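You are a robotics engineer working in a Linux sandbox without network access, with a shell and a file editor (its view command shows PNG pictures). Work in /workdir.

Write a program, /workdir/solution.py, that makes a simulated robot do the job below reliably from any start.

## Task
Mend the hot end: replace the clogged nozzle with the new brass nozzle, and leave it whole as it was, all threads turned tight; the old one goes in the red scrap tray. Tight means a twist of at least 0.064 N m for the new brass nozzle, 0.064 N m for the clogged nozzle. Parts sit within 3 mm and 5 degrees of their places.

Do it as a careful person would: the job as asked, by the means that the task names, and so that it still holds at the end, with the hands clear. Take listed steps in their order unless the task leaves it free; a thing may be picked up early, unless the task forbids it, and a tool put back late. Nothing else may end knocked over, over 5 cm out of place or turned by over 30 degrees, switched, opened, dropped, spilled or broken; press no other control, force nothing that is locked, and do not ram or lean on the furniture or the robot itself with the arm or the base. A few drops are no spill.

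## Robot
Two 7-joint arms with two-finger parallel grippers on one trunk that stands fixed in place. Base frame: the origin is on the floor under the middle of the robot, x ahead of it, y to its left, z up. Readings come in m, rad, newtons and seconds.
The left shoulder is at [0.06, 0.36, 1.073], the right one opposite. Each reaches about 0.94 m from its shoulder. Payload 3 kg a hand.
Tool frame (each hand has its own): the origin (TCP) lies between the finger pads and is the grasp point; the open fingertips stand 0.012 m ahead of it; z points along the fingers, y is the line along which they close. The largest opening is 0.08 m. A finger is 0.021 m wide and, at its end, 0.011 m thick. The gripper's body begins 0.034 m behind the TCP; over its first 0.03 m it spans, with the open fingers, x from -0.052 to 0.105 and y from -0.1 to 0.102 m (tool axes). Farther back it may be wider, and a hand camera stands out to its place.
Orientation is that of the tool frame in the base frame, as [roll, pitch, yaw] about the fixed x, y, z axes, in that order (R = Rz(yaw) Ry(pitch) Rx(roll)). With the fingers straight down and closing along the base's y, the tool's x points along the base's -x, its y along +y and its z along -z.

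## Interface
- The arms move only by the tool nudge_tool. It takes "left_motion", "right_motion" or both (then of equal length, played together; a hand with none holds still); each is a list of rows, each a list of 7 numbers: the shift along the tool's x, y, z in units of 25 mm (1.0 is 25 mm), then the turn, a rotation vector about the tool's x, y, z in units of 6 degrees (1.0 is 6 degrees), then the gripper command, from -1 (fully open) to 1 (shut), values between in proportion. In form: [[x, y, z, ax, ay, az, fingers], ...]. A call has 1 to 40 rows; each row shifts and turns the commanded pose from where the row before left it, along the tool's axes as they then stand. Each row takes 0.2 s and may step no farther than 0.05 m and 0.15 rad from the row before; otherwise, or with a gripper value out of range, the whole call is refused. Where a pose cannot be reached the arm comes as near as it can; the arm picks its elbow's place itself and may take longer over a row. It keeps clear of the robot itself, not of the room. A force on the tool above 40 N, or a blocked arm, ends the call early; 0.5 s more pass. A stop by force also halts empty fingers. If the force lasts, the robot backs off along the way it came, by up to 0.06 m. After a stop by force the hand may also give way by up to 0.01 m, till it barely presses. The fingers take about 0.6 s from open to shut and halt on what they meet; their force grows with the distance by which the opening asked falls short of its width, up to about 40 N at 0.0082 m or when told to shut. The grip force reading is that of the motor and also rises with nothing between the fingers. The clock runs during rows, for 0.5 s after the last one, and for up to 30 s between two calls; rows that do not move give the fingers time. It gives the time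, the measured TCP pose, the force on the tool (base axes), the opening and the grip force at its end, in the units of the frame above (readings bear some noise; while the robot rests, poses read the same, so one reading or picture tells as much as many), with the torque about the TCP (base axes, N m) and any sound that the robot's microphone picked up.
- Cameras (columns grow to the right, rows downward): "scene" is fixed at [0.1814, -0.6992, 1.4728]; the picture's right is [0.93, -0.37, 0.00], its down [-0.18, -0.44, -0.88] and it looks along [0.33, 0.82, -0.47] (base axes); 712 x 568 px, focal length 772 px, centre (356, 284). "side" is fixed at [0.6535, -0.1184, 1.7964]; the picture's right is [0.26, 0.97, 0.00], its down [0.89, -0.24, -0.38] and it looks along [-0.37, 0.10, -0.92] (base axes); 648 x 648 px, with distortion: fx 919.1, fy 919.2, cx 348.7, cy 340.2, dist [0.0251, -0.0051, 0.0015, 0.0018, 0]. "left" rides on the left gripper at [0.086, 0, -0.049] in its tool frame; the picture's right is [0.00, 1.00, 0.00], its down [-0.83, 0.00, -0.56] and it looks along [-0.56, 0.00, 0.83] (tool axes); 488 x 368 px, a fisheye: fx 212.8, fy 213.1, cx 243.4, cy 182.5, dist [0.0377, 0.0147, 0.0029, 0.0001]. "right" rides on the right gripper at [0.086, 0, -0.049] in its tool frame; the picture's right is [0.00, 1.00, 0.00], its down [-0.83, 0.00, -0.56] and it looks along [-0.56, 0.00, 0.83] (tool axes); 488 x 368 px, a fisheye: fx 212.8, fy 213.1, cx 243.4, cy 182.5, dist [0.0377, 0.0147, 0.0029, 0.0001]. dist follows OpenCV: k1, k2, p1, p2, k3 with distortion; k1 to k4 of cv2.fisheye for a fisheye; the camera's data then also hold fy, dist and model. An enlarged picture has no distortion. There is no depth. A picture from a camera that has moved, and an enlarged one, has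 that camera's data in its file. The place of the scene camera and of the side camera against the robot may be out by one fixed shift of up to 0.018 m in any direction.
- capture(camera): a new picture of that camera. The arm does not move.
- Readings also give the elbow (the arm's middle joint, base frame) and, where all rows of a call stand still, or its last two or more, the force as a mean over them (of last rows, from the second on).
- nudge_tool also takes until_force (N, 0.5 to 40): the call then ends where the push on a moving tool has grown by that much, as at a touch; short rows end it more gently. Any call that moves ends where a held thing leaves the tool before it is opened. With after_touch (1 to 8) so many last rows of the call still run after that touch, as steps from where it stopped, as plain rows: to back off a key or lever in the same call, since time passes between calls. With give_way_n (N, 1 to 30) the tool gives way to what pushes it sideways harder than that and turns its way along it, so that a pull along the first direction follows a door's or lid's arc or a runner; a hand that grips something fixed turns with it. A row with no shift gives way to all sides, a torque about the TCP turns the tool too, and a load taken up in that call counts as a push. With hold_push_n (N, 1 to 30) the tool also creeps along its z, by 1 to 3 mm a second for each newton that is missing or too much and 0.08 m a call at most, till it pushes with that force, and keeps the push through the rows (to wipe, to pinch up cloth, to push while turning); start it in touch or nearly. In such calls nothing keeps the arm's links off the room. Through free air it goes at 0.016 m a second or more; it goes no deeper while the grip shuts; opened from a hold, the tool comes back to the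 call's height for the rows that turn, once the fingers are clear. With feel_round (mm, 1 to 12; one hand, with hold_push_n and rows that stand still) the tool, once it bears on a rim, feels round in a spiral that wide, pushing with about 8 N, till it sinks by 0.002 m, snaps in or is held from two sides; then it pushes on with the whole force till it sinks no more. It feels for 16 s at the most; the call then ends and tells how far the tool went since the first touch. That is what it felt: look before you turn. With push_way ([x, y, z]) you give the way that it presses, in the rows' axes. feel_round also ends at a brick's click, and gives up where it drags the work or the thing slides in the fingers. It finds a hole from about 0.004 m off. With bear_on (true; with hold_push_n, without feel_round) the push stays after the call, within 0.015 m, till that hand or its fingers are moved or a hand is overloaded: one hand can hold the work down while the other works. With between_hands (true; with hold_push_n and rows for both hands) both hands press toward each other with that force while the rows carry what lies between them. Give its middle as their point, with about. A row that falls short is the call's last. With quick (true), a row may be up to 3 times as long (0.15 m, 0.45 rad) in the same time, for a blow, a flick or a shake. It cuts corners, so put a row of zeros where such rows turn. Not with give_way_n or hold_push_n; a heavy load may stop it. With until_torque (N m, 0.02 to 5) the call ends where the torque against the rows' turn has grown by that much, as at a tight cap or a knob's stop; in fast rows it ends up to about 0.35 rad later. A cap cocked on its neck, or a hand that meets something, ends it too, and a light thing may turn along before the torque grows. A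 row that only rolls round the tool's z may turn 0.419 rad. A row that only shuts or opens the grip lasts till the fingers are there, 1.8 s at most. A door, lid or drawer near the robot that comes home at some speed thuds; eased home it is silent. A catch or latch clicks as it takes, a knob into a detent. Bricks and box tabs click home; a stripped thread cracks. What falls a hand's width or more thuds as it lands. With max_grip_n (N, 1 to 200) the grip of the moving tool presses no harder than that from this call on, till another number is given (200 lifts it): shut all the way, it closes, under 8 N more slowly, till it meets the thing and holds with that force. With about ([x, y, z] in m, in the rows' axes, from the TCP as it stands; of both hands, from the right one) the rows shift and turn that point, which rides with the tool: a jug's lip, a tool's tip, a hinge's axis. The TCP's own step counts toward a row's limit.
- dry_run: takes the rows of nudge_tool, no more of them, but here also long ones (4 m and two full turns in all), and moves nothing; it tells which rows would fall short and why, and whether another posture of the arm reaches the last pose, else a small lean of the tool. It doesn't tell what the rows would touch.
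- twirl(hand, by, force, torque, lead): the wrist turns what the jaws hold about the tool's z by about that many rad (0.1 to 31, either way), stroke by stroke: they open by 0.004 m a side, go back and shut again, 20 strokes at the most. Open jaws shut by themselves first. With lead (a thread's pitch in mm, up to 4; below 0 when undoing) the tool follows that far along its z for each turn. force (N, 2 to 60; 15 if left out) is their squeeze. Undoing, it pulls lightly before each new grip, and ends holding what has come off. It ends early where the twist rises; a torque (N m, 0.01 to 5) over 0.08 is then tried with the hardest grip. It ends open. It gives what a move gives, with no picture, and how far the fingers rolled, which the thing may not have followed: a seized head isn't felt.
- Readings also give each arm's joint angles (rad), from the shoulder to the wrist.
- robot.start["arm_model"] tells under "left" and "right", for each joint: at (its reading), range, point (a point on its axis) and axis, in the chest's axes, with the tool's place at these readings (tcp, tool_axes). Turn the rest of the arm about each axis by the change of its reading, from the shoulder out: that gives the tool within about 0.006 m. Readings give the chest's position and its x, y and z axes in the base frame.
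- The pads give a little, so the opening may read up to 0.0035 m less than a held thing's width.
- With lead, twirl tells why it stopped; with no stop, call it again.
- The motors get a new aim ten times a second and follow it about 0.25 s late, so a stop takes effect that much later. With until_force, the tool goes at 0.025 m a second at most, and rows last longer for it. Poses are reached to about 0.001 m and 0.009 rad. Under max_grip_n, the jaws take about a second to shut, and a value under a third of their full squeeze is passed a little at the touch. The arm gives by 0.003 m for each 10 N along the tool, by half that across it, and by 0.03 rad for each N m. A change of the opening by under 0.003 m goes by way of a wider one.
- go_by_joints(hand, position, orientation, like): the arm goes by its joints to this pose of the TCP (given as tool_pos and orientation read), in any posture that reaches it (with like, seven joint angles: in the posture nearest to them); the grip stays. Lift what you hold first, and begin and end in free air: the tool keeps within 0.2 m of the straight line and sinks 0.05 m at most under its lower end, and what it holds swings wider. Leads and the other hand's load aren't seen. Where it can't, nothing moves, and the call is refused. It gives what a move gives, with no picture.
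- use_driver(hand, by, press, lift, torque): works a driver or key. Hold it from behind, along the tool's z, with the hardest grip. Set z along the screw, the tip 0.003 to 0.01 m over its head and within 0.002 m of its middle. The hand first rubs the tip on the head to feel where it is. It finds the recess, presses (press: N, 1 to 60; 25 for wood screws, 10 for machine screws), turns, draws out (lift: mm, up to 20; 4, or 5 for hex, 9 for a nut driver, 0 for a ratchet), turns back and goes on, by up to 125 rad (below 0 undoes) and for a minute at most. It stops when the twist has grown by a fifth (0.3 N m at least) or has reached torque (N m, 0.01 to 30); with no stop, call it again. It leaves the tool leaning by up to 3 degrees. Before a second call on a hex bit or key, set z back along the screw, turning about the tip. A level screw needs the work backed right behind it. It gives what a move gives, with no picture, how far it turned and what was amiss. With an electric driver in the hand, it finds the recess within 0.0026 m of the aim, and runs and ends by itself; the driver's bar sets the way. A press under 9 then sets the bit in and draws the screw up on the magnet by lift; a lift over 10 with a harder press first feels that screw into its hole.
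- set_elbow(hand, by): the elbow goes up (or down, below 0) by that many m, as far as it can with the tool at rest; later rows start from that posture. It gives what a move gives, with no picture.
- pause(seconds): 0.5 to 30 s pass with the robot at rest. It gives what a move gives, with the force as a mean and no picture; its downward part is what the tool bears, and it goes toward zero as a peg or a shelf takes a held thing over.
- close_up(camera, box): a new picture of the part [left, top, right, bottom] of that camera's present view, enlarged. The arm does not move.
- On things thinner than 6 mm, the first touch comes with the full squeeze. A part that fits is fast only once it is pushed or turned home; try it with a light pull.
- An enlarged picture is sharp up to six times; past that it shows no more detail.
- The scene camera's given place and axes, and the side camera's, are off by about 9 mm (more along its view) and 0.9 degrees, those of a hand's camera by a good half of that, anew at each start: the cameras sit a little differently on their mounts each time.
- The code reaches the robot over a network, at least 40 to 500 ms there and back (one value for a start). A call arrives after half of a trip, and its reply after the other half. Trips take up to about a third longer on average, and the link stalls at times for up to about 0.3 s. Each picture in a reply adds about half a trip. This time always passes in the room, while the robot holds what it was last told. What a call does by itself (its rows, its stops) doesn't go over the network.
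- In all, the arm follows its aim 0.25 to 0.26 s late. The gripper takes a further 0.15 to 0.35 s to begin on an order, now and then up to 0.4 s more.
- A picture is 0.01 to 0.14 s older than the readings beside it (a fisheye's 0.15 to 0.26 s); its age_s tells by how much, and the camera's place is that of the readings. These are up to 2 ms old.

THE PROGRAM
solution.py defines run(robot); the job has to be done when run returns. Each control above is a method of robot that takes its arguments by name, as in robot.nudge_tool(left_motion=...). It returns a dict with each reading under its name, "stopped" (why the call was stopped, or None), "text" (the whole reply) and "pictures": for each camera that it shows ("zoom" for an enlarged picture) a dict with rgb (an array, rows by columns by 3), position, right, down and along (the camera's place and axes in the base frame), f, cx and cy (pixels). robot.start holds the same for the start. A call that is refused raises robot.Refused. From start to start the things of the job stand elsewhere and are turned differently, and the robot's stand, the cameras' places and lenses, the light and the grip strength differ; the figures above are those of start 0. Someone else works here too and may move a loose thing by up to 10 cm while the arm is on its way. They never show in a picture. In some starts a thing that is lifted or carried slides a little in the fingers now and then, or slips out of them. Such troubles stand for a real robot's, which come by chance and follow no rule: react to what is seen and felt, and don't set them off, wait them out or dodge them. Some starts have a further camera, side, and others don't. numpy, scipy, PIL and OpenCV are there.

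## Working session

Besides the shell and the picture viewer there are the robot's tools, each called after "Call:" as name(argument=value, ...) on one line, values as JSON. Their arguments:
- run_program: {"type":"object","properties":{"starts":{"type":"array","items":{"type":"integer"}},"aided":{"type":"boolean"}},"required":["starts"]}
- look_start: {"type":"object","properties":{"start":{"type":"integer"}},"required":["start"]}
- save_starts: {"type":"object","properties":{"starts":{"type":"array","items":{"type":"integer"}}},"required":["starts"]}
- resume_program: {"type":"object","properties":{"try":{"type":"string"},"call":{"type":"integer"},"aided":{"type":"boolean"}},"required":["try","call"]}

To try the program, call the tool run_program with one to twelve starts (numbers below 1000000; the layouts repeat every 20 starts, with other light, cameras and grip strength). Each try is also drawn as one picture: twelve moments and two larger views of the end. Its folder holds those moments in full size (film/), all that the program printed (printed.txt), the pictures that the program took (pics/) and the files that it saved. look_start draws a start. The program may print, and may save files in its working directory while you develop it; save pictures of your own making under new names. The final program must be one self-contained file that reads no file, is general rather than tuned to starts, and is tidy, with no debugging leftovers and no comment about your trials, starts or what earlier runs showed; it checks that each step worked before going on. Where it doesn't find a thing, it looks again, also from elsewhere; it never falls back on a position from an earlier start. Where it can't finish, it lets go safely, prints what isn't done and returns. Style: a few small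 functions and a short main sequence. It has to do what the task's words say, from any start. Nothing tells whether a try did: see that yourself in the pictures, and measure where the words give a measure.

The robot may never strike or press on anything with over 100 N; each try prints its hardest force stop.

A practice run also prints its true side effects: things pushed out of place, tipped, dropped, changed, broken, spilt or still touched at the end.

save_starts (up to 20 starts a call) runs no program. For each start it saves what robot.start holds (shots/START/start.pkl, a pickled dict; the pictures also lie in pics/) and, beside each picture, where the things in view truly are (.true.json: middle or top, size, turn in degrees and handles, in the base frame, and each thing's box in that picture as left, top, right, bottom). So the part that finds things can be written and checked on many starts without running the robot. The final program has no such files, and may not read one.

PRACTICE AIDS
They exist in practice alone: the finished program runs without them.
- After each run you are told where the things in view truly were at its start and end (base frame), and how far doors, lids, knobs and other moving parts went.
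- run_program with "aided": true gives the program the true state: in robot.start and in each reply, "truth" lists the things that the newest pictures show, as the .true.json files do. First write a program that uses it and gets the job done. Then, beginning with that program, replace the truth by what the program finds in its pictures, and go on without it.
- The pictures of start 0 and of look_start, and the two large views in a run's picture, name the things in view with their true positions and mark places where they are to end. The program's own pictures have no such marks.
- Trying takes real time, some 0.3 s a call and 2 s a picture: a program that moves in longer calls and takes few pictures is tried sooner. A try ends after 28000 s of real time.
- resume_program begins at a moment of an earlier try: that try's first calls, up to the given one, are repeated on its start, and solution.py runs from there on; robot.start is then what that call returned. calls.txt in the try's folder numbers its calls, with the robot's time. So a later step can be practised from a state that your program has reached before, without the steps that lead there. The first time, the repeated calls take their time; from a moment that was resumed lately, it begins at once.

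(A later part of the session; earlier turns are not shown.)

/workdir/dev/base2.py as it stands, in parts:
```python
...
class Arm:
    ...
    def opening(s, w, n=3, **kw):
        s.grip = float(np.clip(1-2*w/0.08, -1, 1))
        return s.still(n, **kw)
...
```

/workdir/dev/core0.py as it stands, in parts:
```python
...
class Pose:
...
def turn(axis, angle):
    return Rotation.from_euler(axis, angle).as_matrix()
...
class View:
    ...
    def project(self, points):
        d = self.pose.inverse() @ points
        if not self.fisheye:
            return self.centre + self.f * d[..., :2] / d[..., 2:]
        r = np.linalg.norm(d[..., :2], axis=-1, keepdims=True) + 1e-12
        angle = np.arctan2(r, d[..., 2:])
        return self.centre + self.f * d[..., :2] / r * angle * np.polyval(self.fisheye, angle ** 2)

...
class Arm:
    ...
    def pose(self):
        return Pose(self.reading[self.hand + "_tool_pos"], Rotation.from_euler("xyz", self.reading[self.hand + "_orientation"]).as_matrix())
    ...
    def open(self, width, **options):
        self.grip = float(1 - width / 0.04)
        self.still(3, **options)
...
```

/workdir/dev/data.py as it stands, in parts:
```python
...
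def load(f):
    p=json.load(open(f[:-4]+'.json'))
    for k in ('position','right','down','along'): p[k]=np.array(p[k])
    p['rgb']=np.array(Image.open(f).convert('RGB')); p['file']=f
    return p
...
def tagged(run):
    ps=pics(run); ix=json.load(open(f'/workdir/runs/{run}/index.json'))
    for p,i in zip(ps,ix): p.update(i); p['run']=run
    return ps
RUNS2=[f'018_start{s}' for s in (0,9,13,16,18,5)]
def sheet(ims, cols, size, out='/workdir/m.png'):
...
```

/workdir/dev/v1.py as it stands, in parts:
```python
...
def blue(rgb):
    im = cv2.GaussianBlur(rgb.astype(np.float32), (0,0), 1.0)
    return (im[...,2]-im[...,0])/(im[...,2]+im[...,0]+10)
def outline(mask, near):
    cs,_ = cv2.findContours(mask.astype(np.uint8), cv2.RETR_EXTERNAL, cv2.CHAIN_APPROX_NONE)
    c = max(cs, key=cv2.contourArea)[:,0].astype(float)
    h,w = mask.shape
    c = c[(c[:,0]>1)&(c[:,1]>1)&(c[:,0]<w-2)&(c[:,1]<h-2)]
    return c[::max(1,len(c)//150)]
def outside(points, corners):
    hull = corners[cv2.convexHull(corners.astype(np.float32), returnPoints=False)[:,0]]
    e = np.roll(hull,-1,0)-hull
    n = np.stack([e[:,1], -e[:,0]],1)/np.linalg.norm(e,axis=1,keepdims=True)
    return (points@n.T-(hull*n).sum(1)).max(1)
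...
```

View /workdir/m.png

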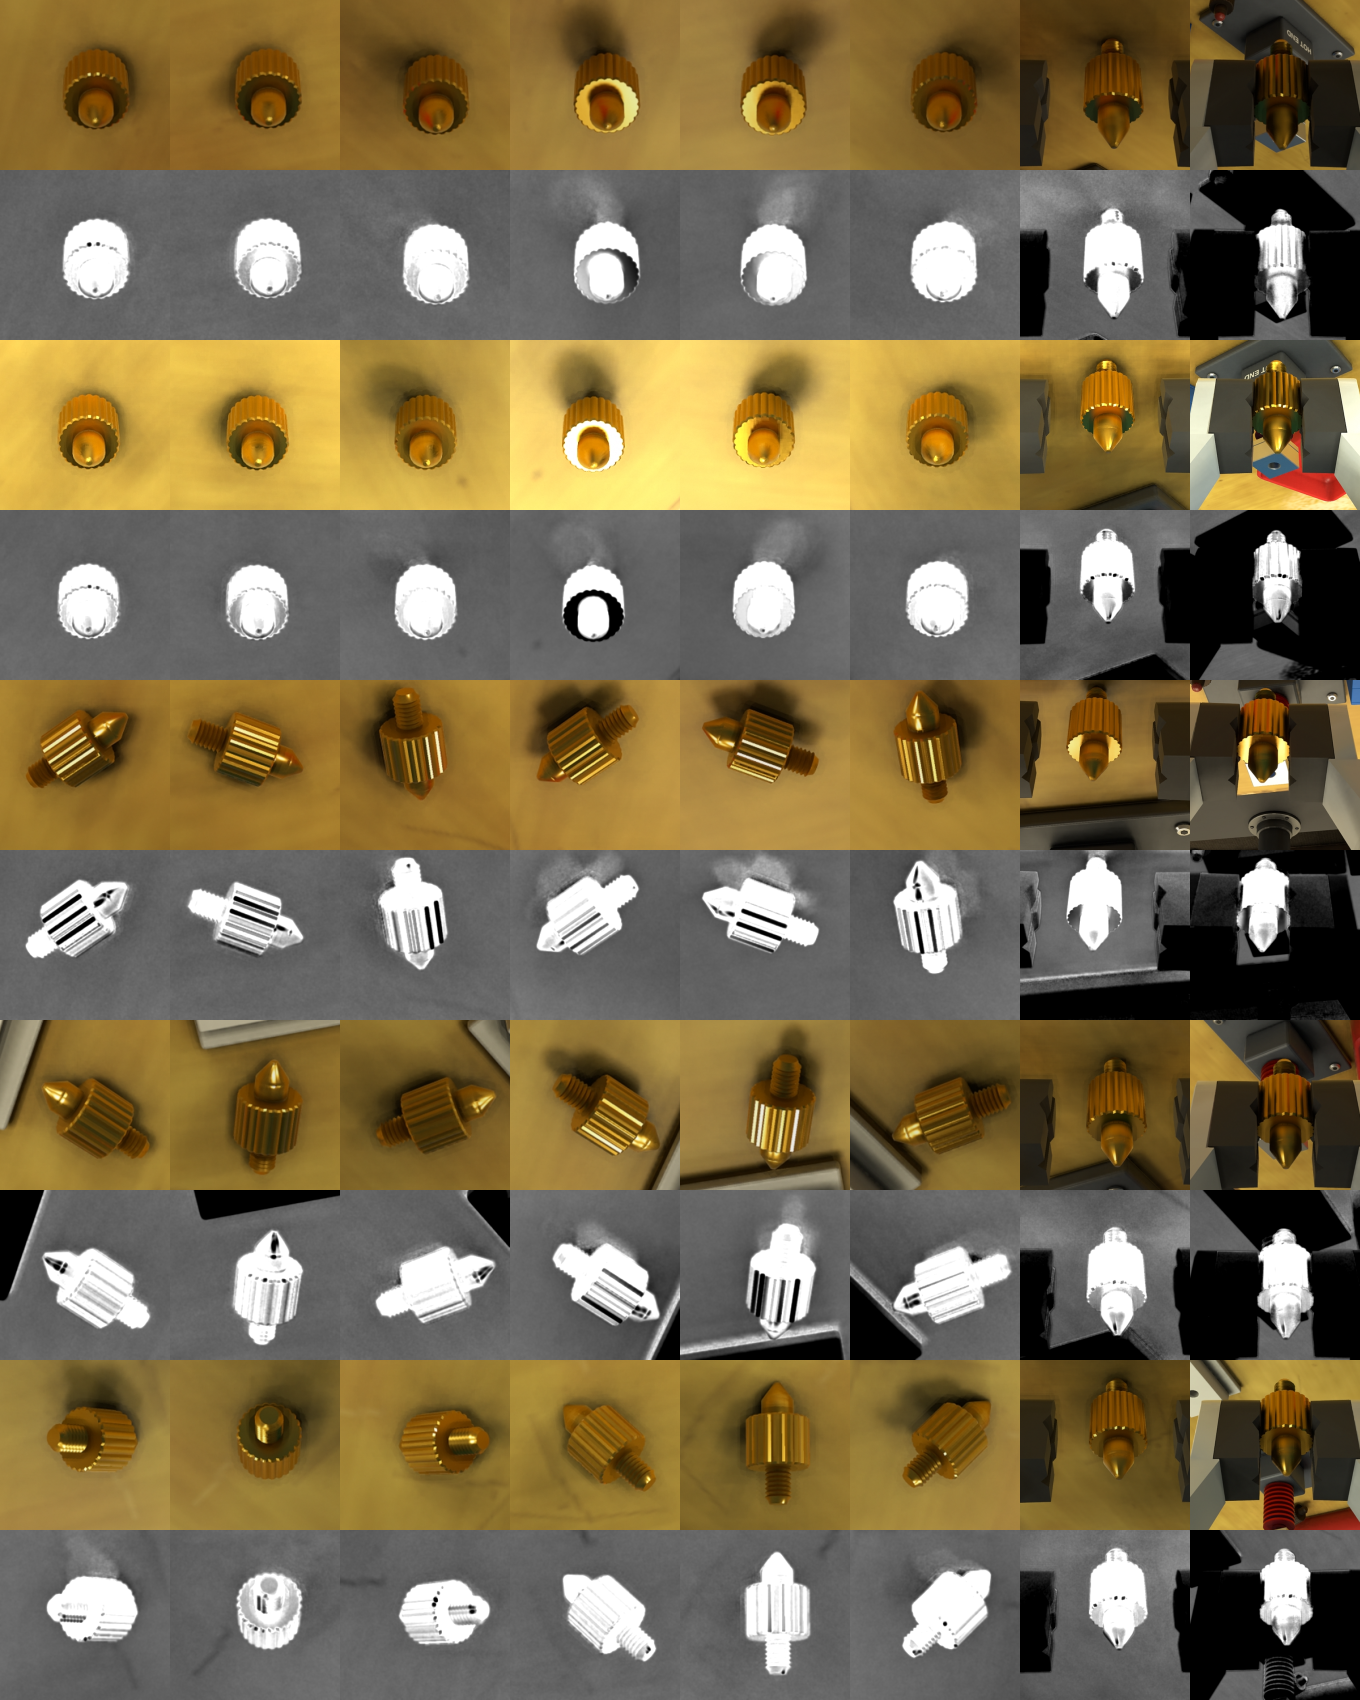

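```bash
cd /workdir/dev; cat > t5.py <<'E'
from data import *
from core0 import *
import pickle
from v1 import outside, outline, blue
np.set_printoptions(suppress=True, precision=2, linewidth=160)
C = np.array(list(itertools.product((-.5,.5),repeat=3)))
CAL={}
for run in RUNS2:
    ps=tagged(run); cal=[p for p in ps if p['tag']=='cal']; H=np.array(cal[0]['truth']['centre'])
    out=[outline(blue(p['rgb'])>0.2,None) for p in cal]
    sc=[np.linalg.norm(p['position']-H)/p['f']*1000 for p in cal]
    for w in (1,):
      def res(x):
        B=Pose(x[:3],turn('z',x[3]))@(C*[.0256,.0256,.0236])
        r=[outside(o,View(p,x[4:]).project(B))*s/0.15/np.sqrt(len(o)/6) for p,o,s in zip(cal,out,sc)]
        return np.concatenate(r+[x[4:7]/0.004*w,x[7:]/0.007*w])
      r=least_squares(res,np.r_[H+.003,.03,np.zeros(6)],loss='soft_l1',f_scale=0.5,x_scale=[.001]*3+[.01]+[.001]*3+[.01]*3); x=r.x
      B=Pose(x[:3],turn('z',x[3]))@(C*[.0256,.0256,.0236])
      print(run,'err',(x[:3]-H)*1000,'yaw %.2f'%np.degrees(x[3]),'off',x[4:7]*1000,np.degrees(x[7:]), np.array([np.median(np.abs(outside(o,View(p,x[4:]).project(B))*s)) for p,o,s in zip(cal,out,sc)]))
    CAL[run]=x
pickle.dump(CAL,open('cal.pkl','wb'))
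# nozzle dims
def brass(rgb):
    L=np.log(cv2.GaussianBlur(rgb.astype(np.float32),(0,0),1.0)+6); a=L[...,1]-L[...,2]
    wood=(a>.5)&(L[...,0]-L[...,1]>.1)&(L[...,0]-L[...,1]<.4)
    return cv2.morphologyEx((a>np.median(a[wood])+.3).astype(np.uint8),cv2.MORPH_CLOSE,np.ones((7,7)))
t=np.linspace(0,2*np.pi,24,endpoint=False)
def ring(r,z): return np.stack([r*np.cos(t),r*np.sin(t),0*t+z],1)*1e-3
def pieces(d):
    rs,z0,rc,z1,z2,rt,z3,z4=d
    return [np.vstack([ring(rs*.8,z0),ring(rs,z0+.6),ring(rs,z1)]),np.vstack([ring(rc,z1),ring(rc,z2)]),np.vstack([ring(rt,z2),ring(rt,z3),ring(.6,z4)])]
for run in RUNS2[2:4]+RUNS2[5:]:
    ps=[p for p in tagged(run) if p['tag']=='newfell']; T=ps[0]['truth']; c=np.array(T['centre'])
    vs=[View(p,CAL[run][4:]) for p in ps]; out=[outline(brass(p['rgb']),None) for p in ps]; sc=[np.linalg.norm(p['position']-c)/p['f']*1000 for p in ps]
    d0=np.array([3,-13.5,7,-4.5,6,3.7,9,13.5])
    def res(x):
        P=Pose(x[:3],turn('z',x[3])@turn('y',x[4])); pc=pieces(x[5:])
        return np.concatenate([np.min([outside(o,v.project(P@q)) for q in pc],0)*s for v,o,s in zip(vs,out,sc)]+[[(x[6]+x[12])*10]])
    r=min((least_squares(res,np.r_[c,y,np.radians(T['tilt']),d0],loss='soft_l1',f_scale=.15,x_scale=[.001]*3+[.05]*2+[1]*8,max_nfev=25) for y in np.arange(4)*1.57),key=lambda r:r.cost)
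    print(run,(r.x[:3]-c)*1000,np.degrees(r.x[3:5]),T['yaw'],T['tilt'],r.x[5:],np.median(np.abs(r.fun)))
E
time python3 t5.py
```

```text
018_start0 err [ 0.45  0.55 -0.09] yaw -0.15 off [-1.1  -1.71  1.94] [-0.51 -0.2  -0.25] [0.06 0.09 0.16 0.05 0.1  0.11 0.09 0.17 0.13]
018_start9 err [-0.14  0.26 -0.76] yaw 0.05 off [-1.71  1.41 -8.35] [ 0.41  0.76 -0.01] [0.09 0.06 0.08 0.07 0.08 0.14 0.07 0.12 0.03]
018_start13 err [ 0.22  0.19 -0.8 ] yaw -0.10 off [ 2.66  7.59 -4.41] [ 0.27  0.04 -0.5 ] [0.07 0.08 0.07 0.06 0.22 0.17 0.13 0.16 0.06]
018_start16 err [-0.35 -0.41  0.16] yaw -0.09 off [-1.46 -0.47  1.2 ] [ 0.25 -0.27  0.4 ] [0.12 0.11 0.08 0.07 0.07 0.18 0.06 0.15 0.11]
018_start18 err [ 0.48 -0.72 -0.45] yaw 0.16 off [-4.49  2.21  1.91] [ 0.02 -0.24 -0.2 ] [0.09 0.08 0.05 0.09 0.12 0.13 0.06 0.09 0.08]
018_start5 err [ 0.58  0.13 -0.03] yaw -0.03 off [-2.18  2.21 -3.01] [ 0.01 -0.14  0.25] [0.05 0.06 0.12 0.09 0.16 0.11 0.1  0.12 0.1 ]
018_start13 [-4.86 -7.04 -0.97] [230.27  87.62] 141.0 90 [  3.24 -20.73   6.62 -14.06  -3.57  -2.56  33.72  20.73] 0.36553656286724584
018_start16 [ 1.53 -1.4  -0.11] [162.83  89.96] -107.0 90 [  2.83 -11.38   6.82  -3.41   7.21   3.24  13.83  11.38] 0.21935566047738161
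018_start5 [ 0.77  0.01 -0.3 ] [223.35 128.48] -2.0 128 [  2.66 -13.58   6.87  -5.5    4.81   5.57  -3.1   13.58] 0.13539446154067036
real	0m22.131s
user	0m36.848s
sys	0m0.400s
```

```bash
cd /workdir/dev; cat > t6.py <<'E'
from data import *
from core0 import *
import pickle
CAL=pickle.load(open('cal.pkl','rb'))
# rectify lying nozzle onto the horizontal plane through its axis
ims=[]
for run,ks in ((RUNS2[2],(1,2,5)),(RUNS2[3],(0,1,4))):
    ps=[p for p in tagged(run) if p['tag']=='newfell']; T=ps[0]['truth']; c=np.array(T['centre'])
    for k in ks:
        v=View(ps[k],CAL[run][4:]); y=np.radians(T['yaw']+90)
        a=np.array([np.cos(y),np.sin(y),0]); d=(c-v.pose.p); d/=np.linalg.norm(d); b=np.cross(a,d); b/=np.linalg.norm(b)
        U,V=np.meshgrid(np.linspace(-.016,.016,641),np.linspace(-.009,.009,361))
        px=v.project(c+U[...,None]*a+V[...,None]*b).astype(np.float32)
        im=cv2.remap(v.rgb,px[...,0],px[...,1],cv2.INTER_CUBIC); im=np.clip(im*1.5,0,255).astype(np.uint8)
        for i in range(0,641,40): im[::4,i]=(0,255,255) if i!=320 else (255,0,0)
        for i in range(20,361,40): im[i,::4]=(0,255,255) if i!=180 else (255,0,0)
        ims.append(im)
sheet(ims,3,641)
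E
python3 t6.py
```

```text
(no output)
```

View /workdir/m.png

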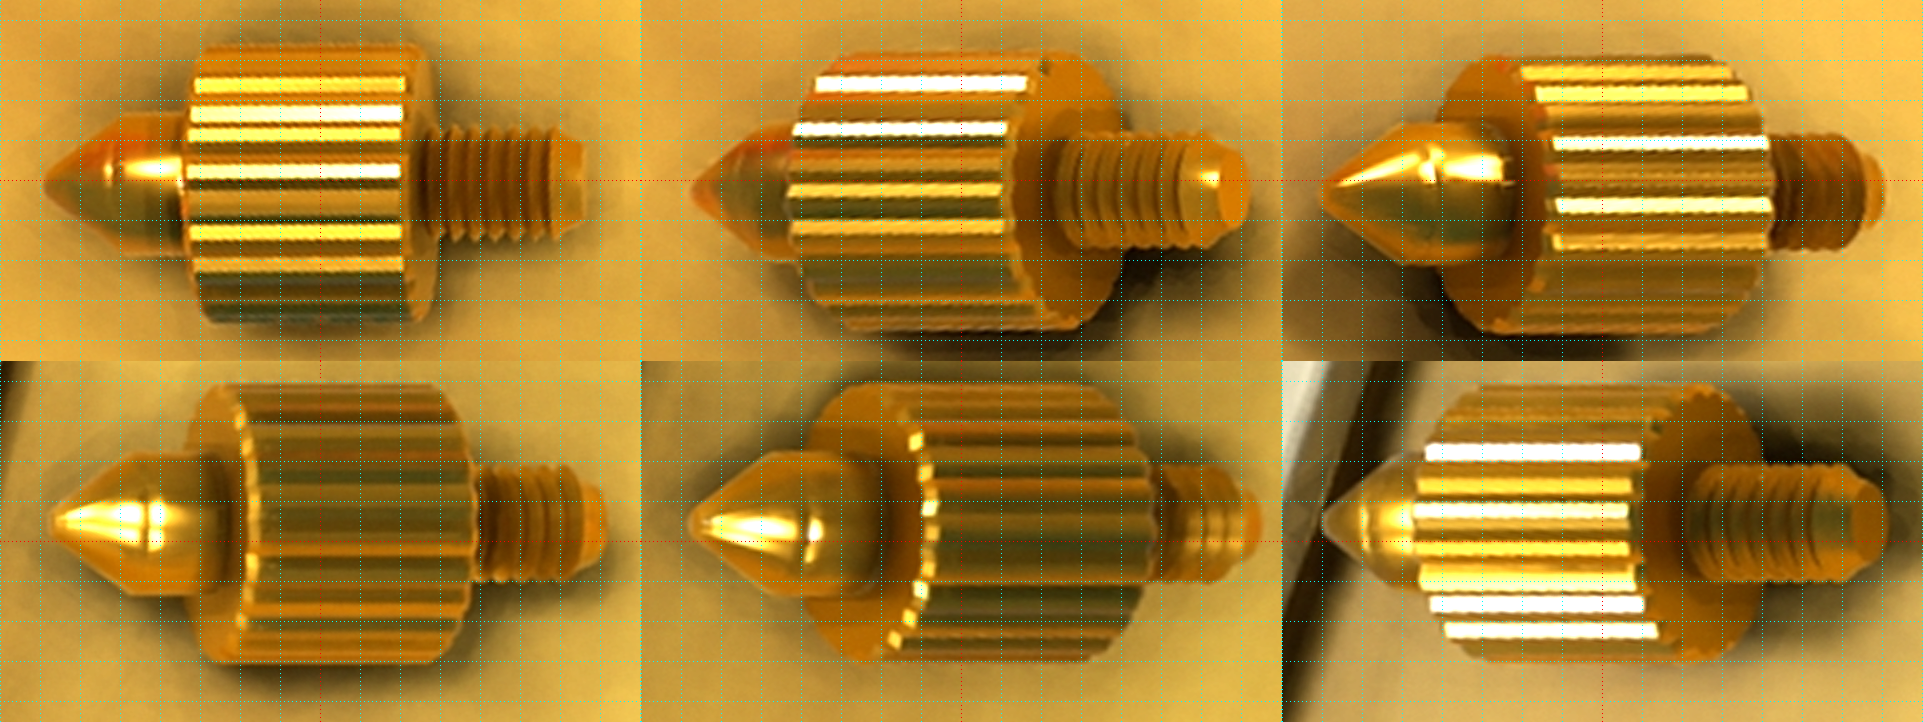

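```bash
cd /workdir; cat > src/10_geometry.py <<'E'
"""Replace the hot end's clogged nozzle with the new brass one.

One arm does the work, guided by its hand camera. Parts are found by colour and placed by
fitting their shapes to the outlines seen; the camera's mount is calibrated on the sock first.
"""
import itertools
from collections import namedtuple

import cv2
import numpy as np
from scipy.optimize import least_squares
from scipy.spatial.transform import Rotation

UP = np.array([0.0, 0.0, 1.0])


class Setback(Exception):
    """A step went wrong in a way that another attempt may put right."""


# ---------------------------------------------------------------- geometry

class Pose:
    """A position p and axes R; `pose @ x` carries points or another pose out of its frame."""

    def __init__(self, p, R=np.eye(3)):
        self.p, self.R = np.array(p, float), R

    def __matmul__(self, other):
        if isinstance(other, Pose):
            return Pose(self @ other.p, self.R @ other.R)
        return np.asarray(other) @ self.R.T + self.p

    def inverse(self):
        return Pose(-self.p @ self.R, self.R.T)

    def raised(self, height):
        return Pose(self.p + height * UP, self.R)


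def turn(axis, angle):
    return Rotation.from_euler(axis, angle).as_matrix()


def rotation(vector):
    return Rotation.from_rotvec(vector).as_matrix()


def fingers_down(yaw, lean=0.0, roll=0.0):
    """Tool axes pointing down; a positive lean raises the camera's side."""
    return turn("z", yaw) @ np.diag([-1.0, 1.0, -1.0]) @ turn("y", lean) @ turn("x", roll)


def yaw_of(R):
    return np.arctan2(-R[0, 1], R[1, 1])


def bearing(vector):
    return np.arctan2(vector[1], vector[0])


def wrap(angle, middle=0.0):
    return (angle - middle + np.pi) % (2 * np.pi) - np.pi + middle


def at_height(p, z):
    return np.array([p[0], p[1], z])


def apart(p, q):
    """Horizontal distance."""
    return np.linalg.norm((p - q)[..., :2], axis=-1)


def box(size):
    return np.array(list(itertools.product((-0.5, 0.5), repeat=3))) * size


def rings(*profile, n=20):
    """Points on circles about z, each circle given as (radius, height)."""
    angles = np.linspace(0, 2 * np.pi, n, endpoint=False)
    return np.array([[r * np.cos(a), r * np.sin(a), z] for r, z in profile for a in angles])


# ---------------------------------------------------------------- the parts

# pieces: convex pieces about the part's middle, z up as it is mounted; spins: like positions
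# about z; width: what the fingers read on it; hold: how far above the middle the TCP holds it
Part = namedtuple("Part", "name colour pieces spins width hold")

NOZZLE_SHAPE = [rings((0.002, -0.0135), (0.0028, -0.0123), (0.0028, -0.0049)),
                rings((0.0069, -0.0049), (0.0069, 0.0061)),
                rings((0.0036, 0.0061), (0.0036, 0.0094), (0.0005, 0.0137))]
NEW = Part("new brass nozzle", "brass", NOZZLE_SHAPE, 24, 0.0127, 0.009)
OLD = Part("clogged nozzle", "soot", NOZZLE_SHAPE, 24, 0.0127, 0.009)
SOCK = Part("silicone sock", "blue", [box([0.0256, 0.0256, 0.0236])], 4, 0.0257, 0.007)
TRAY = Part("scrap tray", "red", [box([0.098, 0.078, 0.022])], 2, None, None)


def points_of(part, pose):
    return pose @ np.vstack(part.pieces)


def radius_of(part):
    return np.linalg.norm(np.vstack(part.pieces), axis=1).max()


E
cat > src/20_vision.py <<'E'
# ---------------------------------------------------------------- seeing

class View:
    """A picture with its camera, whose mount is off by a shift and a turn in its own axes."""

    def __init__(self, picture, mount):
        self.picture = picture
        axes = np.array([picture["right"], picture["down"], picture["along"]]).T
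        self.pose = Pose(picture["position"], axes) @ Pose(mount[:3], rotation(mount[3:]))
        self.f = np.array([picture["f"], picture.get("fy", picture["f"])])
        self.centre = np.array([picture["cx"], picture["cy"]])
        self.size = np.array(picture["rgb"].shape[1::-1])
        self.fisheye = [*picture["dist"][::-1], 1] if picture.get("model") == "fisheye" else None

    def project(self, points):
        d = self.pose.inverse() @ points
        if not self.fisheye:
            return self.centre + self.f * d[..., :2] / d[..., 2:]
        r = np.linalg.norm(d[..., :2], axis=-1, keepdims=True) + 1e-12
        angle = np.arctan2(r, d[..., 2:])
        return self.centre + self.f * d[..., :2] / r * angle * np.polyval(self.fisheye, angle ** 2)

    def point(self, pixel, height):
        """Where the line of sight through a fisheye pixel comes down to a height."""
        q = (pixel - self.centre) / self.f
        angle = r = np.linalg.norm(q) + 1e-12
        for _ in range(6):
            angle = r / np.polyval(self.fisheye, angle ** 2)
        ray = self.pose.R @ [*(q / r * np.sin(angle)), np.cos(angle)]
        return self.pose.p + ray * (height - self.pose.p[2]) / min(ray[2], -1e-3)

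    def pixel_size(self, point):
        return np.linalg.norm(point - self.pose.p) / self.f[0]

    def sample(self, image, points):
        """The image's values at these points; zero outside the picture."""
        u, v = self.project(np.reshape(points, (1, -1, 3))).astype(np.float32).transpose(2, 0, 1)
        return cv2.remap(image.astype(np.float32), u, v, cv2.INTER_LINEAR)[0]


def tints(picture):
    """Per pixel, in logarithms: brightness, red over green, green over blue."""
    smooth = cv2.GaussianBlur(picture["rgb"].astype(np.float32), (0, 0), 0.8)
    red, green, blue = np.log(smooth + 6).transpose(2, 0, 1)
    return green, red - green, green - blue


def wood_tint(picture):
    """The bench top's two tints, from a picture that shows much of it."""
    _, warm, yellow = tints(picture)
    wood = (yellow > 0.5) & (warm > 0.05) & (warm < 0.5)
    return np.median(warm[wood]), np.median(yellow[wood])


def colour_mask(picture, colour, wood):
    light, warm, yellow = tints(picture)
    redder, yellower = warm - wood[0], yellow - wood[1]
    return {"blue": (warm + yellow < -0.4),
            "red": (warm > 0.75) & (yellow < 0.45),
            "brass": (yellower > 0.3) & (redder > -0.3) & (redder < 0.6),
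            "wood": (np.abs(yellower) < 0.3) & (np.abs(redder) < 0.18),
            "soot": (light < np.percentile(light, 75) - 0.45) & (warm + yellow > 0.35)
                    & (yellower < -0.25) & (warm < 0.7)}[colour].astype(np.uint8)


def patches(picture, colour, wood, gap):
    """The outlines of a colour's patches, with gaps and threads of so many pixels smoothed away."""
    kernel = cv2.getStructuringElement(cv2.MORPH_ELLIPSE, (int(gap) // 2 * 2 + 1,) * 2)
    mask = cv2.morphologyEx(colour_mask(picture, colour, wood), cv2.MORPH_CLOSE, kernel)
    mask = cv2.morphologyEx(mask, cv2.MORPH_OPEN, kernel)
    return cv2.findContours(mask, cv2.RETR_EXTERNAL, cv2.CHAIN_APPROX_NONE)[0]


def outside(pixels, corners):
    """How far pixels lie outside the convex hull of corners (negative: inside)."""
    hull = corners[cv2.convexHull(corners.astype(np.float32), returnPoints=False)[:, 0]]
    edges = np.roll(hull, -1, axis=0) - hull
    normals = edges[:, ::-1] * [1, -1] / np.linalg.norm(edges, axis=1, keepdims=True)
    return (pixels @ normals.T - (hull * normals).sum(axis=1)).max(axis=1)


class Sighting:
    """The patch of a part's colour that a view shows around a point."""

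    def __init__(self, view, part, point, wood):
        self.view, self.part, self.scale = view, part, view.pixel_size(point)
        middle, reach = view.project(point), 1.5 * radius_of(part) / self.scale
        near = [c for c in patches(view.picture, part.colour, wood, 0.0012 / self.scale)
                if cv2.pointPolygonTest(c, tuple(middle), True) > -reach / 2]
        patch = max(near, key=cv2.contourArea) if near else np.zeros((0, 1, 2), np.int32)
        edge = patch[:, 0][((patch[:, 0] > 1) & (patch[:, 0] < view.size - 2)).all(axis=1)]
        if len(edge) < 20:
            raise Setback(f"the {part.name} is not where it was")
        self.mask = self.filled([patch])
        self.outline = edge[np.linspace(0, len(edge) - 1, 100).astype(int)].astype(float)

    def filled(self, polygons):
        mask = np.zeros(self.view.size[::-1], np.uint8)
        for polygon in polygons:
            cv2.fillPoly(mask, [polygon], 1)
        return mask > 0

    def misfit(self, pose, view=None):
        """The outline's distances from the part's silhouette, in units of 0.6 mm."""
        corners = [(view or self.view).project(pose @ piece) for piece in self.part.pieces]
        return np.min([outside(self.outline, c) for c in corners], axis=0) * self.scale / 0.0006

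    def overlap(self, pose):
        """The share of patch and silhouette that they have in common."""
        drawn = self.filled(cv2.convexHull(np.round(self.view.project(pose @ piece)).astype(np.int32))
                            for piece in self.part.pieces)
        return (drawn & self.mask).sum() / (drawn | self.mask).sum()


def robust_fit(misfit, slack):
    """The changes that make misfit least; slack tells how large each may well be."""
    slack = np.array(slack, float)

    def changes(x):
        full = np.zeros(len(slack))
        full[slack > 0] = x
        return full * slack

    x = np.zeros(np.count_nonzero(slack))
    for loss in ("soft_l1", "cauchy"):
        x = least_squares(lambda x: np.concatenate([*misfit(changes(x)), x]), x, loss=loss,
                          f_scale=0.5, ftol=1e-3, max_nfev=20).x
    return changes(x)


def fit_pose(sightings, guess, slack, axes=np.eye(3)):
    """The pose that fits the sightings, and its mean overlap with them.

    slack holds three shifts along the axes and three turns about them.
    """
    def pose(d):
        return Pose(guess.p + axes @ d[:3], rotation(axes @ d[3:]) @ guess.R)

    found = pose(robust_fit(lambda d: [s.misfit(pose(d)) for s in sightings], slack))
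    return found, np.mean([s.overlap(found) for s in sightings])


def fit_resting(sightings, point, rise):
    """The best fit of a part that rests near point, in any attitude; rise is the height's slack."""
    part, shift = sightings[0].part, [0.02, 0.02, rise]
    if part.pieces is not NOZZLE_SHAPE:
        fits = [fit_pose(sightings, Pose(point, turn("z", a)), shift + [0.05, 0.05, 1])
                for a in np.arange(0, 2 * np.pi / part.spins, np.pi / 4)]
        return max(fits, key=lambda fit: fit[1])
    standing = fit_pose(sightings, Pose(point), shift + [0, 0, 0])
    if standing[1] > 0.9:
        return standing
    lying = [fit_pose(sightings, Pose(point, R), [0.02] * 2 + [rise] + [0.7] * 3)
             for R in (turn("z", a) @ turn("y", np.pi / 2) for a in np.arange(6) * np.pi / 3)]
    best = max(lying, key=lambda fit: fit[1])
    return best if best[1] > standing[1] + 0.03 else standing


def orient_sock(pose, views):
    """Turn a fitted box so that z points out of the sock's top: that face has a small
    dark hole, and the opposite one a wide dark opening."""
    a, b = (g.ravel() for g in np.meshgrid(*[np.linspace(-0.0115, 0.0115, 24)] * 2))
    marks = {1: np.hypot(a, b) < 0.0042, -1: np.maximum(np.abs(a), np.abs(b)) < 0.0102}
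    faces = [np.eye(3), turn("x", np.pi)] + [turn("z", k * np.pi / 2) @ turn("x", np.pi / 2) for k in range(4)]
    votes = []
    for view, face in itertools.product(views, faces):
        sight = view.pose.p - pose.p
        if (pose.R @ face)[:, 2] @ sight < 0.3 * np.linalg.norm(sight):
            continue
        points = pose @ (np.stack([a, b, np.full_like(a, 0.012)], axis=1) @ face.T)
        shade = np.log(view.sample(view.picture["rgb"][..., 2], points) + 6)
        for side, mark in marks.items():
            match = np.cov(shade, ~mark)[0, 1] / mark.std() / np.hypot(shade.std(), 0.08)
            votes.append((match, face if side > 0 else face @ turn("x", np.pi)))
    return Pose(pose.p, pose.R @ max(votes, key=lambda vote: vote[0])[1])


def calibrate(sightings, guess):
    """The sock's pose and the camera mount's error that together fit all the sightings."""
    def pose(d):
        return Pose(guess.p + d[:3], turn("z", d[3]) @ guess.R)

    d = robust_fit(lambda d: [s.misfit(pose(d), View(s.view.picture, d[4:])) for s in sightings],
                   [0.02] * 3 + [0.3] + [0.004] * 3 + [0.007] * 3)
    return pose(d), d[4:]


E
cd dev; cat > lib.py <<'E'
import glob
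exec(''.join(open(f).read() for f in sorted(glob.glob('/workdir/src/[12]*.py'))))
E
cat > t7.py <<'E'
from data import *
from lib import *
import pickle, time
np.set_printoptions(suppress=True, precision=1, linewidth=160)
CAL={}
P={'new brass nozzle':NEW,'clogged nozzle':OLD,'silicone sock':SOCK}
for run in RUNS2:
    ps=tagged(run); wood=wood_tint(ps[0]); H=np.array(ps[0]['truth']['centre'])
    t0=time.time()
    g,q=fit_resting([Sighting(View(ps[1],np.zeros(6)),SOCK,H+[.003,.004,0],wood)],H+[.003,.004,0.0],0.05)
    S,m=calibrate([Sighting(View(p,np.zeros(6)),SOCK,g.p,wood) for p in ps if p['tag']=='cal'],Pose(g.p,turn('z',yaw_of(g.R))))
    CAL[run]=(S,m,wood); bias=S.p-H
    print(run,'wood %.2f %.2f'%wood,'first',(g.p-H)*1000,'%.2f'%q,'cal',bias*1000,'%.2f'%np.degrees(wrap(4*yaw_of(S.R))/4),'%.1fs'%(time.time()-t0))
    for tag in ('stand','newfell','sockfell','oldfell'):
        vs=[p for p in ps if p['tag']==tag]
        if not vs: continue
        T=vs[0]['truth']; c=np.array(T['centre'])+bias; part=P[vs[0]['name']]; line=f"  {tag} tilt {T['tilt']} yaw {T['yaw']}:"
        for k in range(0,len(vs),2 if len(vs)>4 else 1):
            pair=[vs[k],vs[(k+1)%len(vs)]]; t0=time.time()
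            try:
                ss=[Sighting(View(p,m),part,c+[.002,-.002,.002],wood) for p in pair]
                g,q=fit_resting(ss,c+[.002,-.002,.002],0.01)
                if part is SOCK: g=orient_sock(g,[s.view for s in ss])
                line+=f" | {(g.p-c)*1000} t{np.degrees(np.arccos(min(1,g.R[2,2]))):.0f} h{np.degrees(bearing(g.R[:,2])):.0f} q{q:.2f} {time.time()-t0:.1f}s"
            except Setback as e: line+=' | none'
        print(line)
    for tag in ('sockgrasp','newgrasp','sockheld','newheld','oldheld'):
        p=[p for p in ps if p['tag']==tag][0]; T=p['truth']; c=np.array(T['centre'])+bias; part=P[p['name']]; tool=Pose(p['tool'][0],np.array(p['tool'][1]))
        s=Sighting(View(p,m),part,c,wood)
        g,q=fit_pose([s],Pose(c+tool.R@[.001,0,-.002],turn('z',yaw_of(tool.R))),[.003,.003,0,0,0,.1] if 'grasp' in tag else [.003,.001,.004,0,.1,0], tool.R) if 'held' in tag else fit_pose([s],Pose(c+[.001,.002,0],turn('z',yaw_of(tool.R))),[.003,.003,0,0,0,.1])
        print('  ',tag,(g.p-c)@tool.R*1000,f't{np.degrees(np.arccos(min(1,g.R[2,2]))):.1f} q{q:.2f}',end=';')
    print()
pickle.dump({k:(v[0].p,v[0].R,v[1],v[2]) for k,v in CAL.items()},open('cal.pkl','wb'))
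E
OMP_NUM_THREADS=1 python3 t7.py
```

```text
018_start0 wood 0.24 0.84 first [-2.4  2.9  6.6] 0.99 cal [ 0.5  0.6 -0.1] -0.14 0.6s
  stand tilt 0 yaw -115.0: | [ 0.1 -0.2 -0.3] t0 h0 q0.94 0.1s | [-0.3 -0.   0.5] t0 h0 q0.65 0.9s | [0.1 0.2 0.1] t0 h0 q0.88 0.9s
  newfell tilt 0 yaw -114.0: | [ 0.3  0.3 -0.4] t0 h0 q0.92 0.1s | [ 0.2  0.4 -0.2] t0 h0 q0.88 1.1s | [ 0.1  0.3 -0.2] t0 h0 q0.88 1.6s
  sockfell tilt 90 yaw 53.0: | [-0.   0.4  0.9] t95 h-156 q0.95 0.2s | [0.4 0.4 0.3] t93 h-156 q0.94 0.2s | [-0.2  0.2  0.1] t85 h-156 q0.94 0.2s | [0.  0.5 0.7] t86 h-156 q0.94 0.2s
  oldfell tilt 0 yaw 76.0: | [-0.  -0.4 -2. ] t0 h0 q0.47 1.5s | [-0.1  2.2 -3.1] t0 h0 q0.43 1.4s | [-0.6  0.1 -1.1] t0 h0 q0.54 1.4s
   sockgrasp [-0.9  0.6  0. ] t0.0 q0.91;   newgrasp [-0.4  0.5 -0. ] t0.0 q0.86;   sockheld [ 1.2 -0.1 -0.4] t1.2 q0.99;   newheld [-29.6   0.9  21.1] t27.0 q0.72;   oldheld [ 26.4  -2.1 -17.3] t28.0 q0.29;
018_start9 wood 0.19 0.80 first [ 5.  -0.9 -6.6] 0.99 cal [-0.1  0.3 -0.7] 0.10 0.6s
  stand tilt 0 yaw 73.0: | [ 0.7  0.6 -0.9] t0 h0 q0.94 0.1s | [-0.1  0.6 -0.6] t0 h0 q0.65 0.8s | [ 0.5  0.3 -0.6] t0 h0 q0.95 0.1s
  newfell tilt 0 yaw 73.0: | [ 0.1 -0.2 -0.8] t0 h0 q0.95 0.1s | [-0.2 -0.5  0.5] t0 h0 q0.64 1.0s | [ 0.1 -0.5 -0.5] t0 h0 q0.96 0.1s
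  sockfell tilt 180 yaw 13.0: | [0.3 0.7 0.5] t180 h-1 q0.96 0.2s | [0.  0.6 0.6] t180 h-110 q0.95 0.2s | [0.4 0.3 0.9] t179 h-33 q0.96 0.2s | [0.5 0.4 0.5] t180 h-37 q0.98 0.2s
  oldfell tilt 90 yaw -125.0: | [-0.5  0.5  0.2] t80 h147 q0.71 1.4s | [-1.3  0.8  0.6] t102 h-37 q0.73 1.6s | [0.8 0.5 3.7] t68 h-27 q0.69 1.0s
   sockgrasp [0.  0.1 0. ] t0.0 q0.93;   newgrasp [-0.2  0.6  0. ] t0.0 q0.85;   sockheld [-0.4 -0.  -0.4] t1.5 q0.99;   newheld [-17.6  -0.   12.1] t26.8 q0.78;   oldheld [18.3  1.  -6.9] t37.4 q0.18;
018_start13 wood 0.27 0.88 first [ -4.3  -0.6 -11.7] 1.00 cal [ 0.3  0.2 -0.3] -0.02 0.9s
  stand tilt 0 yaw -151.0: | [-0.5  0.1 -0.7] t0 h0 q0.93 0.1s | [-0.6 -0.2 -0. ] t0 h0 q0.96 0.1s | [-0.8  0.2 -1. ] t0 h0 q0.80 1.1s
  newfell tilt 90 yaw 141.0: | [ 0.4 -0.8 -0.6] t89 h52 q0.93 1.0s | [ 0.3 -0.5 -0.2] t92 h51 q0.94 1.0s | [-0.1 -0.7 -0.4] t89 h50 q0.91 1.1s
  sockfell tilt 90 yaw 83.0: | [-0.5 -0.1  1.6] t95 h174 q0.93 0.1s | [-1.6  3.8  0.3] t100 h-1 q0.83 0.2s | [ 0.2 -0.3  1.1] t89 h83 q0.82 0.2s | [-0.  -0.8 -0.3] t93 h-96 q0.95 0.1s
  oldfell tilt 0 yaw 75.0: | [-0.1 -0.1 -1.4] t0 h0 q0.63 1.2s | [-0.  -0.2 -0.9] t0 h0 q0.56 1.3s | [-0.2 -0.2 -1.3] t0 h0 q0.52 0.8s
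   sockgrasp [-0.7 -0.4 -0. ] t0.0 q0.92;   newgrasp [-1.  -0.5 -0. ] t0.0 q0.82;   sockheld [-0.5  0.1 -0.2] t0.9 q0.99;   newheld [-13.5  -0.3  13.7] t32.8 q0.70;   oldheld [ 18.3  -1.5 -15.3] t34.4 q0.23;
018_start16 wood 0.23 0.83 first [1.1 1.5 2.4] 0.99 cal [-0.4 -0.4  0.2] -0.10 0.5s
  stand tilt 0 yaw -37.0: | [ 0.5 -0.3 -0.5] t0 h0 q0.90 0.1s | [ 0.1 -0.1 -0.4] t0 h0 q0.96 0.1s | [ 0.  -0.3 -0.4] t0 h0 q0.64 1.0s
  newfell tilt 90 yaw -107.0: | [ 0.8 -0.8 -0.8] t89 h163 q0.93 0.9s | [ 0.5 -0.1 -1.1] t87 h165 q0.88 1.1s | [ 0.5 -0.6 -0.5] t90 h162 q0.83 1.1s
  sockfell tilt 90 yaw 0.0: | [-0.1 -0.7  1.2] t1 h85 q0.93 0.2s | [-0.7  0.4 -0.2] t85 h91 q0.91 0.2s | [-0.7 -0.4 -0.1] t91 h-179 q0.91 0.2s | [-0.2 -0.9 -1.2] t3 h77 q0.93 0.2s
   sockgrasp [ 0.  -0.1 -0. ] t0.0 q0.93;   newgrasp [-0.4  0.2 -0. ] t0.0 q0.91;   sockheld [ 0.5 -0.1 -0.3] t1.6 q0.99;   newheld [-8.2 -0.4  5.2] t8.7 q0.85;   oldheld [14.   0.  -5.2] t33.1 q0.17;
018_start18 wood 0.22 0.81 first [-2.5  5.3  0.4] 0.99 cal [ 0.5 -0.7 -0.4] 0.11 0.5s
  stand tilt 0 yaw 4.0: | [ 0.2 -0.1 -0.9] t0 h0 q0.83 0.9s | [ 0.5  0.1 -0.6] t0 h0 q0.94 0.1s | [ 0.   0.  -0.4] t0 h0 q0.91 0.1s
  newfell tilt 0 yaw 4.0: | [ 0.2 -0.6 -0.6] t0 h0 q0.85 0.9s | [ 0.3 -0.6 -1.1] t0 h0 q0.94 0.1s | [ 0.2 -0.1 -0.6] t0 h0 q0.93 0.1s
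  sockfell tilt 0 yaw -155.0: | [-0.1  0.2  0.2] t0 h93 q0.98 0.1s | [0.1 0.3 0. ] t0 h134 q0.99 0.1s | [-0.2  0.5  0.2] t0 h-72 q0.98 0.1s | [-0.5  0.5 -0.2] t0 h-34 q0.99 0.1s
  oldfell tilt 58 yaw -81.0: | [-0.   1.9 -0.2] t80 h-122 q0.63 1.1s | [-0.3  0.3 -2.3] t0 h0 q0.67 1.2s | [-0.3  1.4 -3.3] t0 h0 q0.56 0.9s
   sockgrasp [-0.1 -0.  -0. ] t0.0 q0.93;   newgrasp [ 0.3  0.2 -0. ] t0.0 q0.96;   sockheld [ 0.2  0.2 -0.8] t1.6 q0.99;   newheld [-5.7  0.6  4.7] t0.5 q0.85;   oldheld [ 0.   0.4 -2.2] t31.1 q0.16;
018_start5 wood 0.20 0.80 first [-0.1  1.8 -1. ] 0.99 cal [ 0.6  0.1 -0. ] -0.08 0.5s
  stand tilt 0 yaw -108.0: | [ 0.2 -0.2 -0.4] t0 h0 q0.89 1.1s | [ 0.4  0.  -0.1] t0 h0 q0.91 0.1s | [ 0.1 -0.   0.2] t0 h0 q0.96 0.1s
  newfell tilt 128 yaw -2.0: | [ 0.3 -0.2 -0.3] t44 h38 q0.89 1.0s | [0.  0.  0.2] t60 h37 q0.89 1.0s | [0.4 0.3 0. ] t127 h-137 q0.94 0.9s
  sockfell tilt 0 yaw 162.0: | [-0.6  0.1  0. ] t0 h-175 q0.99 0.1s | [-0.7  0.2  0.1] t1 h91 q0.99 0.1s | [-0.5  0.5  0.2] t1 h-59 q0.98 0.1s | [-0.3  0.3  0.5] t2 h-129 q0.99 0.1s
  oldfell tilt 90 yaw -64.0: | [ 0.8 -2.5 -5. ] t126 h3 q0.52 0.9s | [-0.8  0.   1. ] t82 h-151 q0.73 1.0s | [-0.5 -0.3 -0.5] t0 h0 q0.48 0.7s
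   sockgrasp [-0.9 -0.2 -0. ] t0.0 q0.92;   newgrasp [-0.1  0.2  0. ] t0.0 q0.96;   sockheld [ 0.6 -0.3 -0.4] t1.8 q0.99;   newheld [-6.6 -0.2  4.9] t5.1 q0.88;   oldheld [10.7 -5.8 -8.6] t31.9 q0.39;
```

```bash
cd /workdir/dev; cat > t8.py <<'E'
from data import *
from lib import *
import pickle
CAL=pickle.load(open('cal.pkl','rb'))
P={'new brass nozzle':NEW,'clogged nozzle':OLD,'silicone sock':SOCK}
ims=[]
for run in RUNS2[:3]+RUNS2[4:]:
    ps=tagged(run); S,_,m,wood=CAL[run]
    sel=[[p for p in ps if p['tag']==t][k] for t,k in (('stand',2),('stand',3),('newgrasp',0),('newheld',0),('sockgrasp',0),('oldfell',0),('oldfell',1),('oldfell',2))]
    for p in sel:
        part=P[p['name']]; c=np.array(p['truth']['centre']); v=View(p,m); im=p['rgb'].copy()
        cv2.drawContours(im,patches(p,part.colour,wood,0.0012/v.pixel_size(c)),-1,(0,255,255),2)
        u,w=v.project(c).astype(int); h=int(1.5*radius_of(part)/v.pixel_size(c)); im=cv2.copyMakeBorder(im,300,300,300,300,0)
        ims.append(im[w+300-h:w+300+h,u+300-h:u+300+h])
sheet(ims,8,230)
E
python3 t8.py
```

```text
(no output)
```

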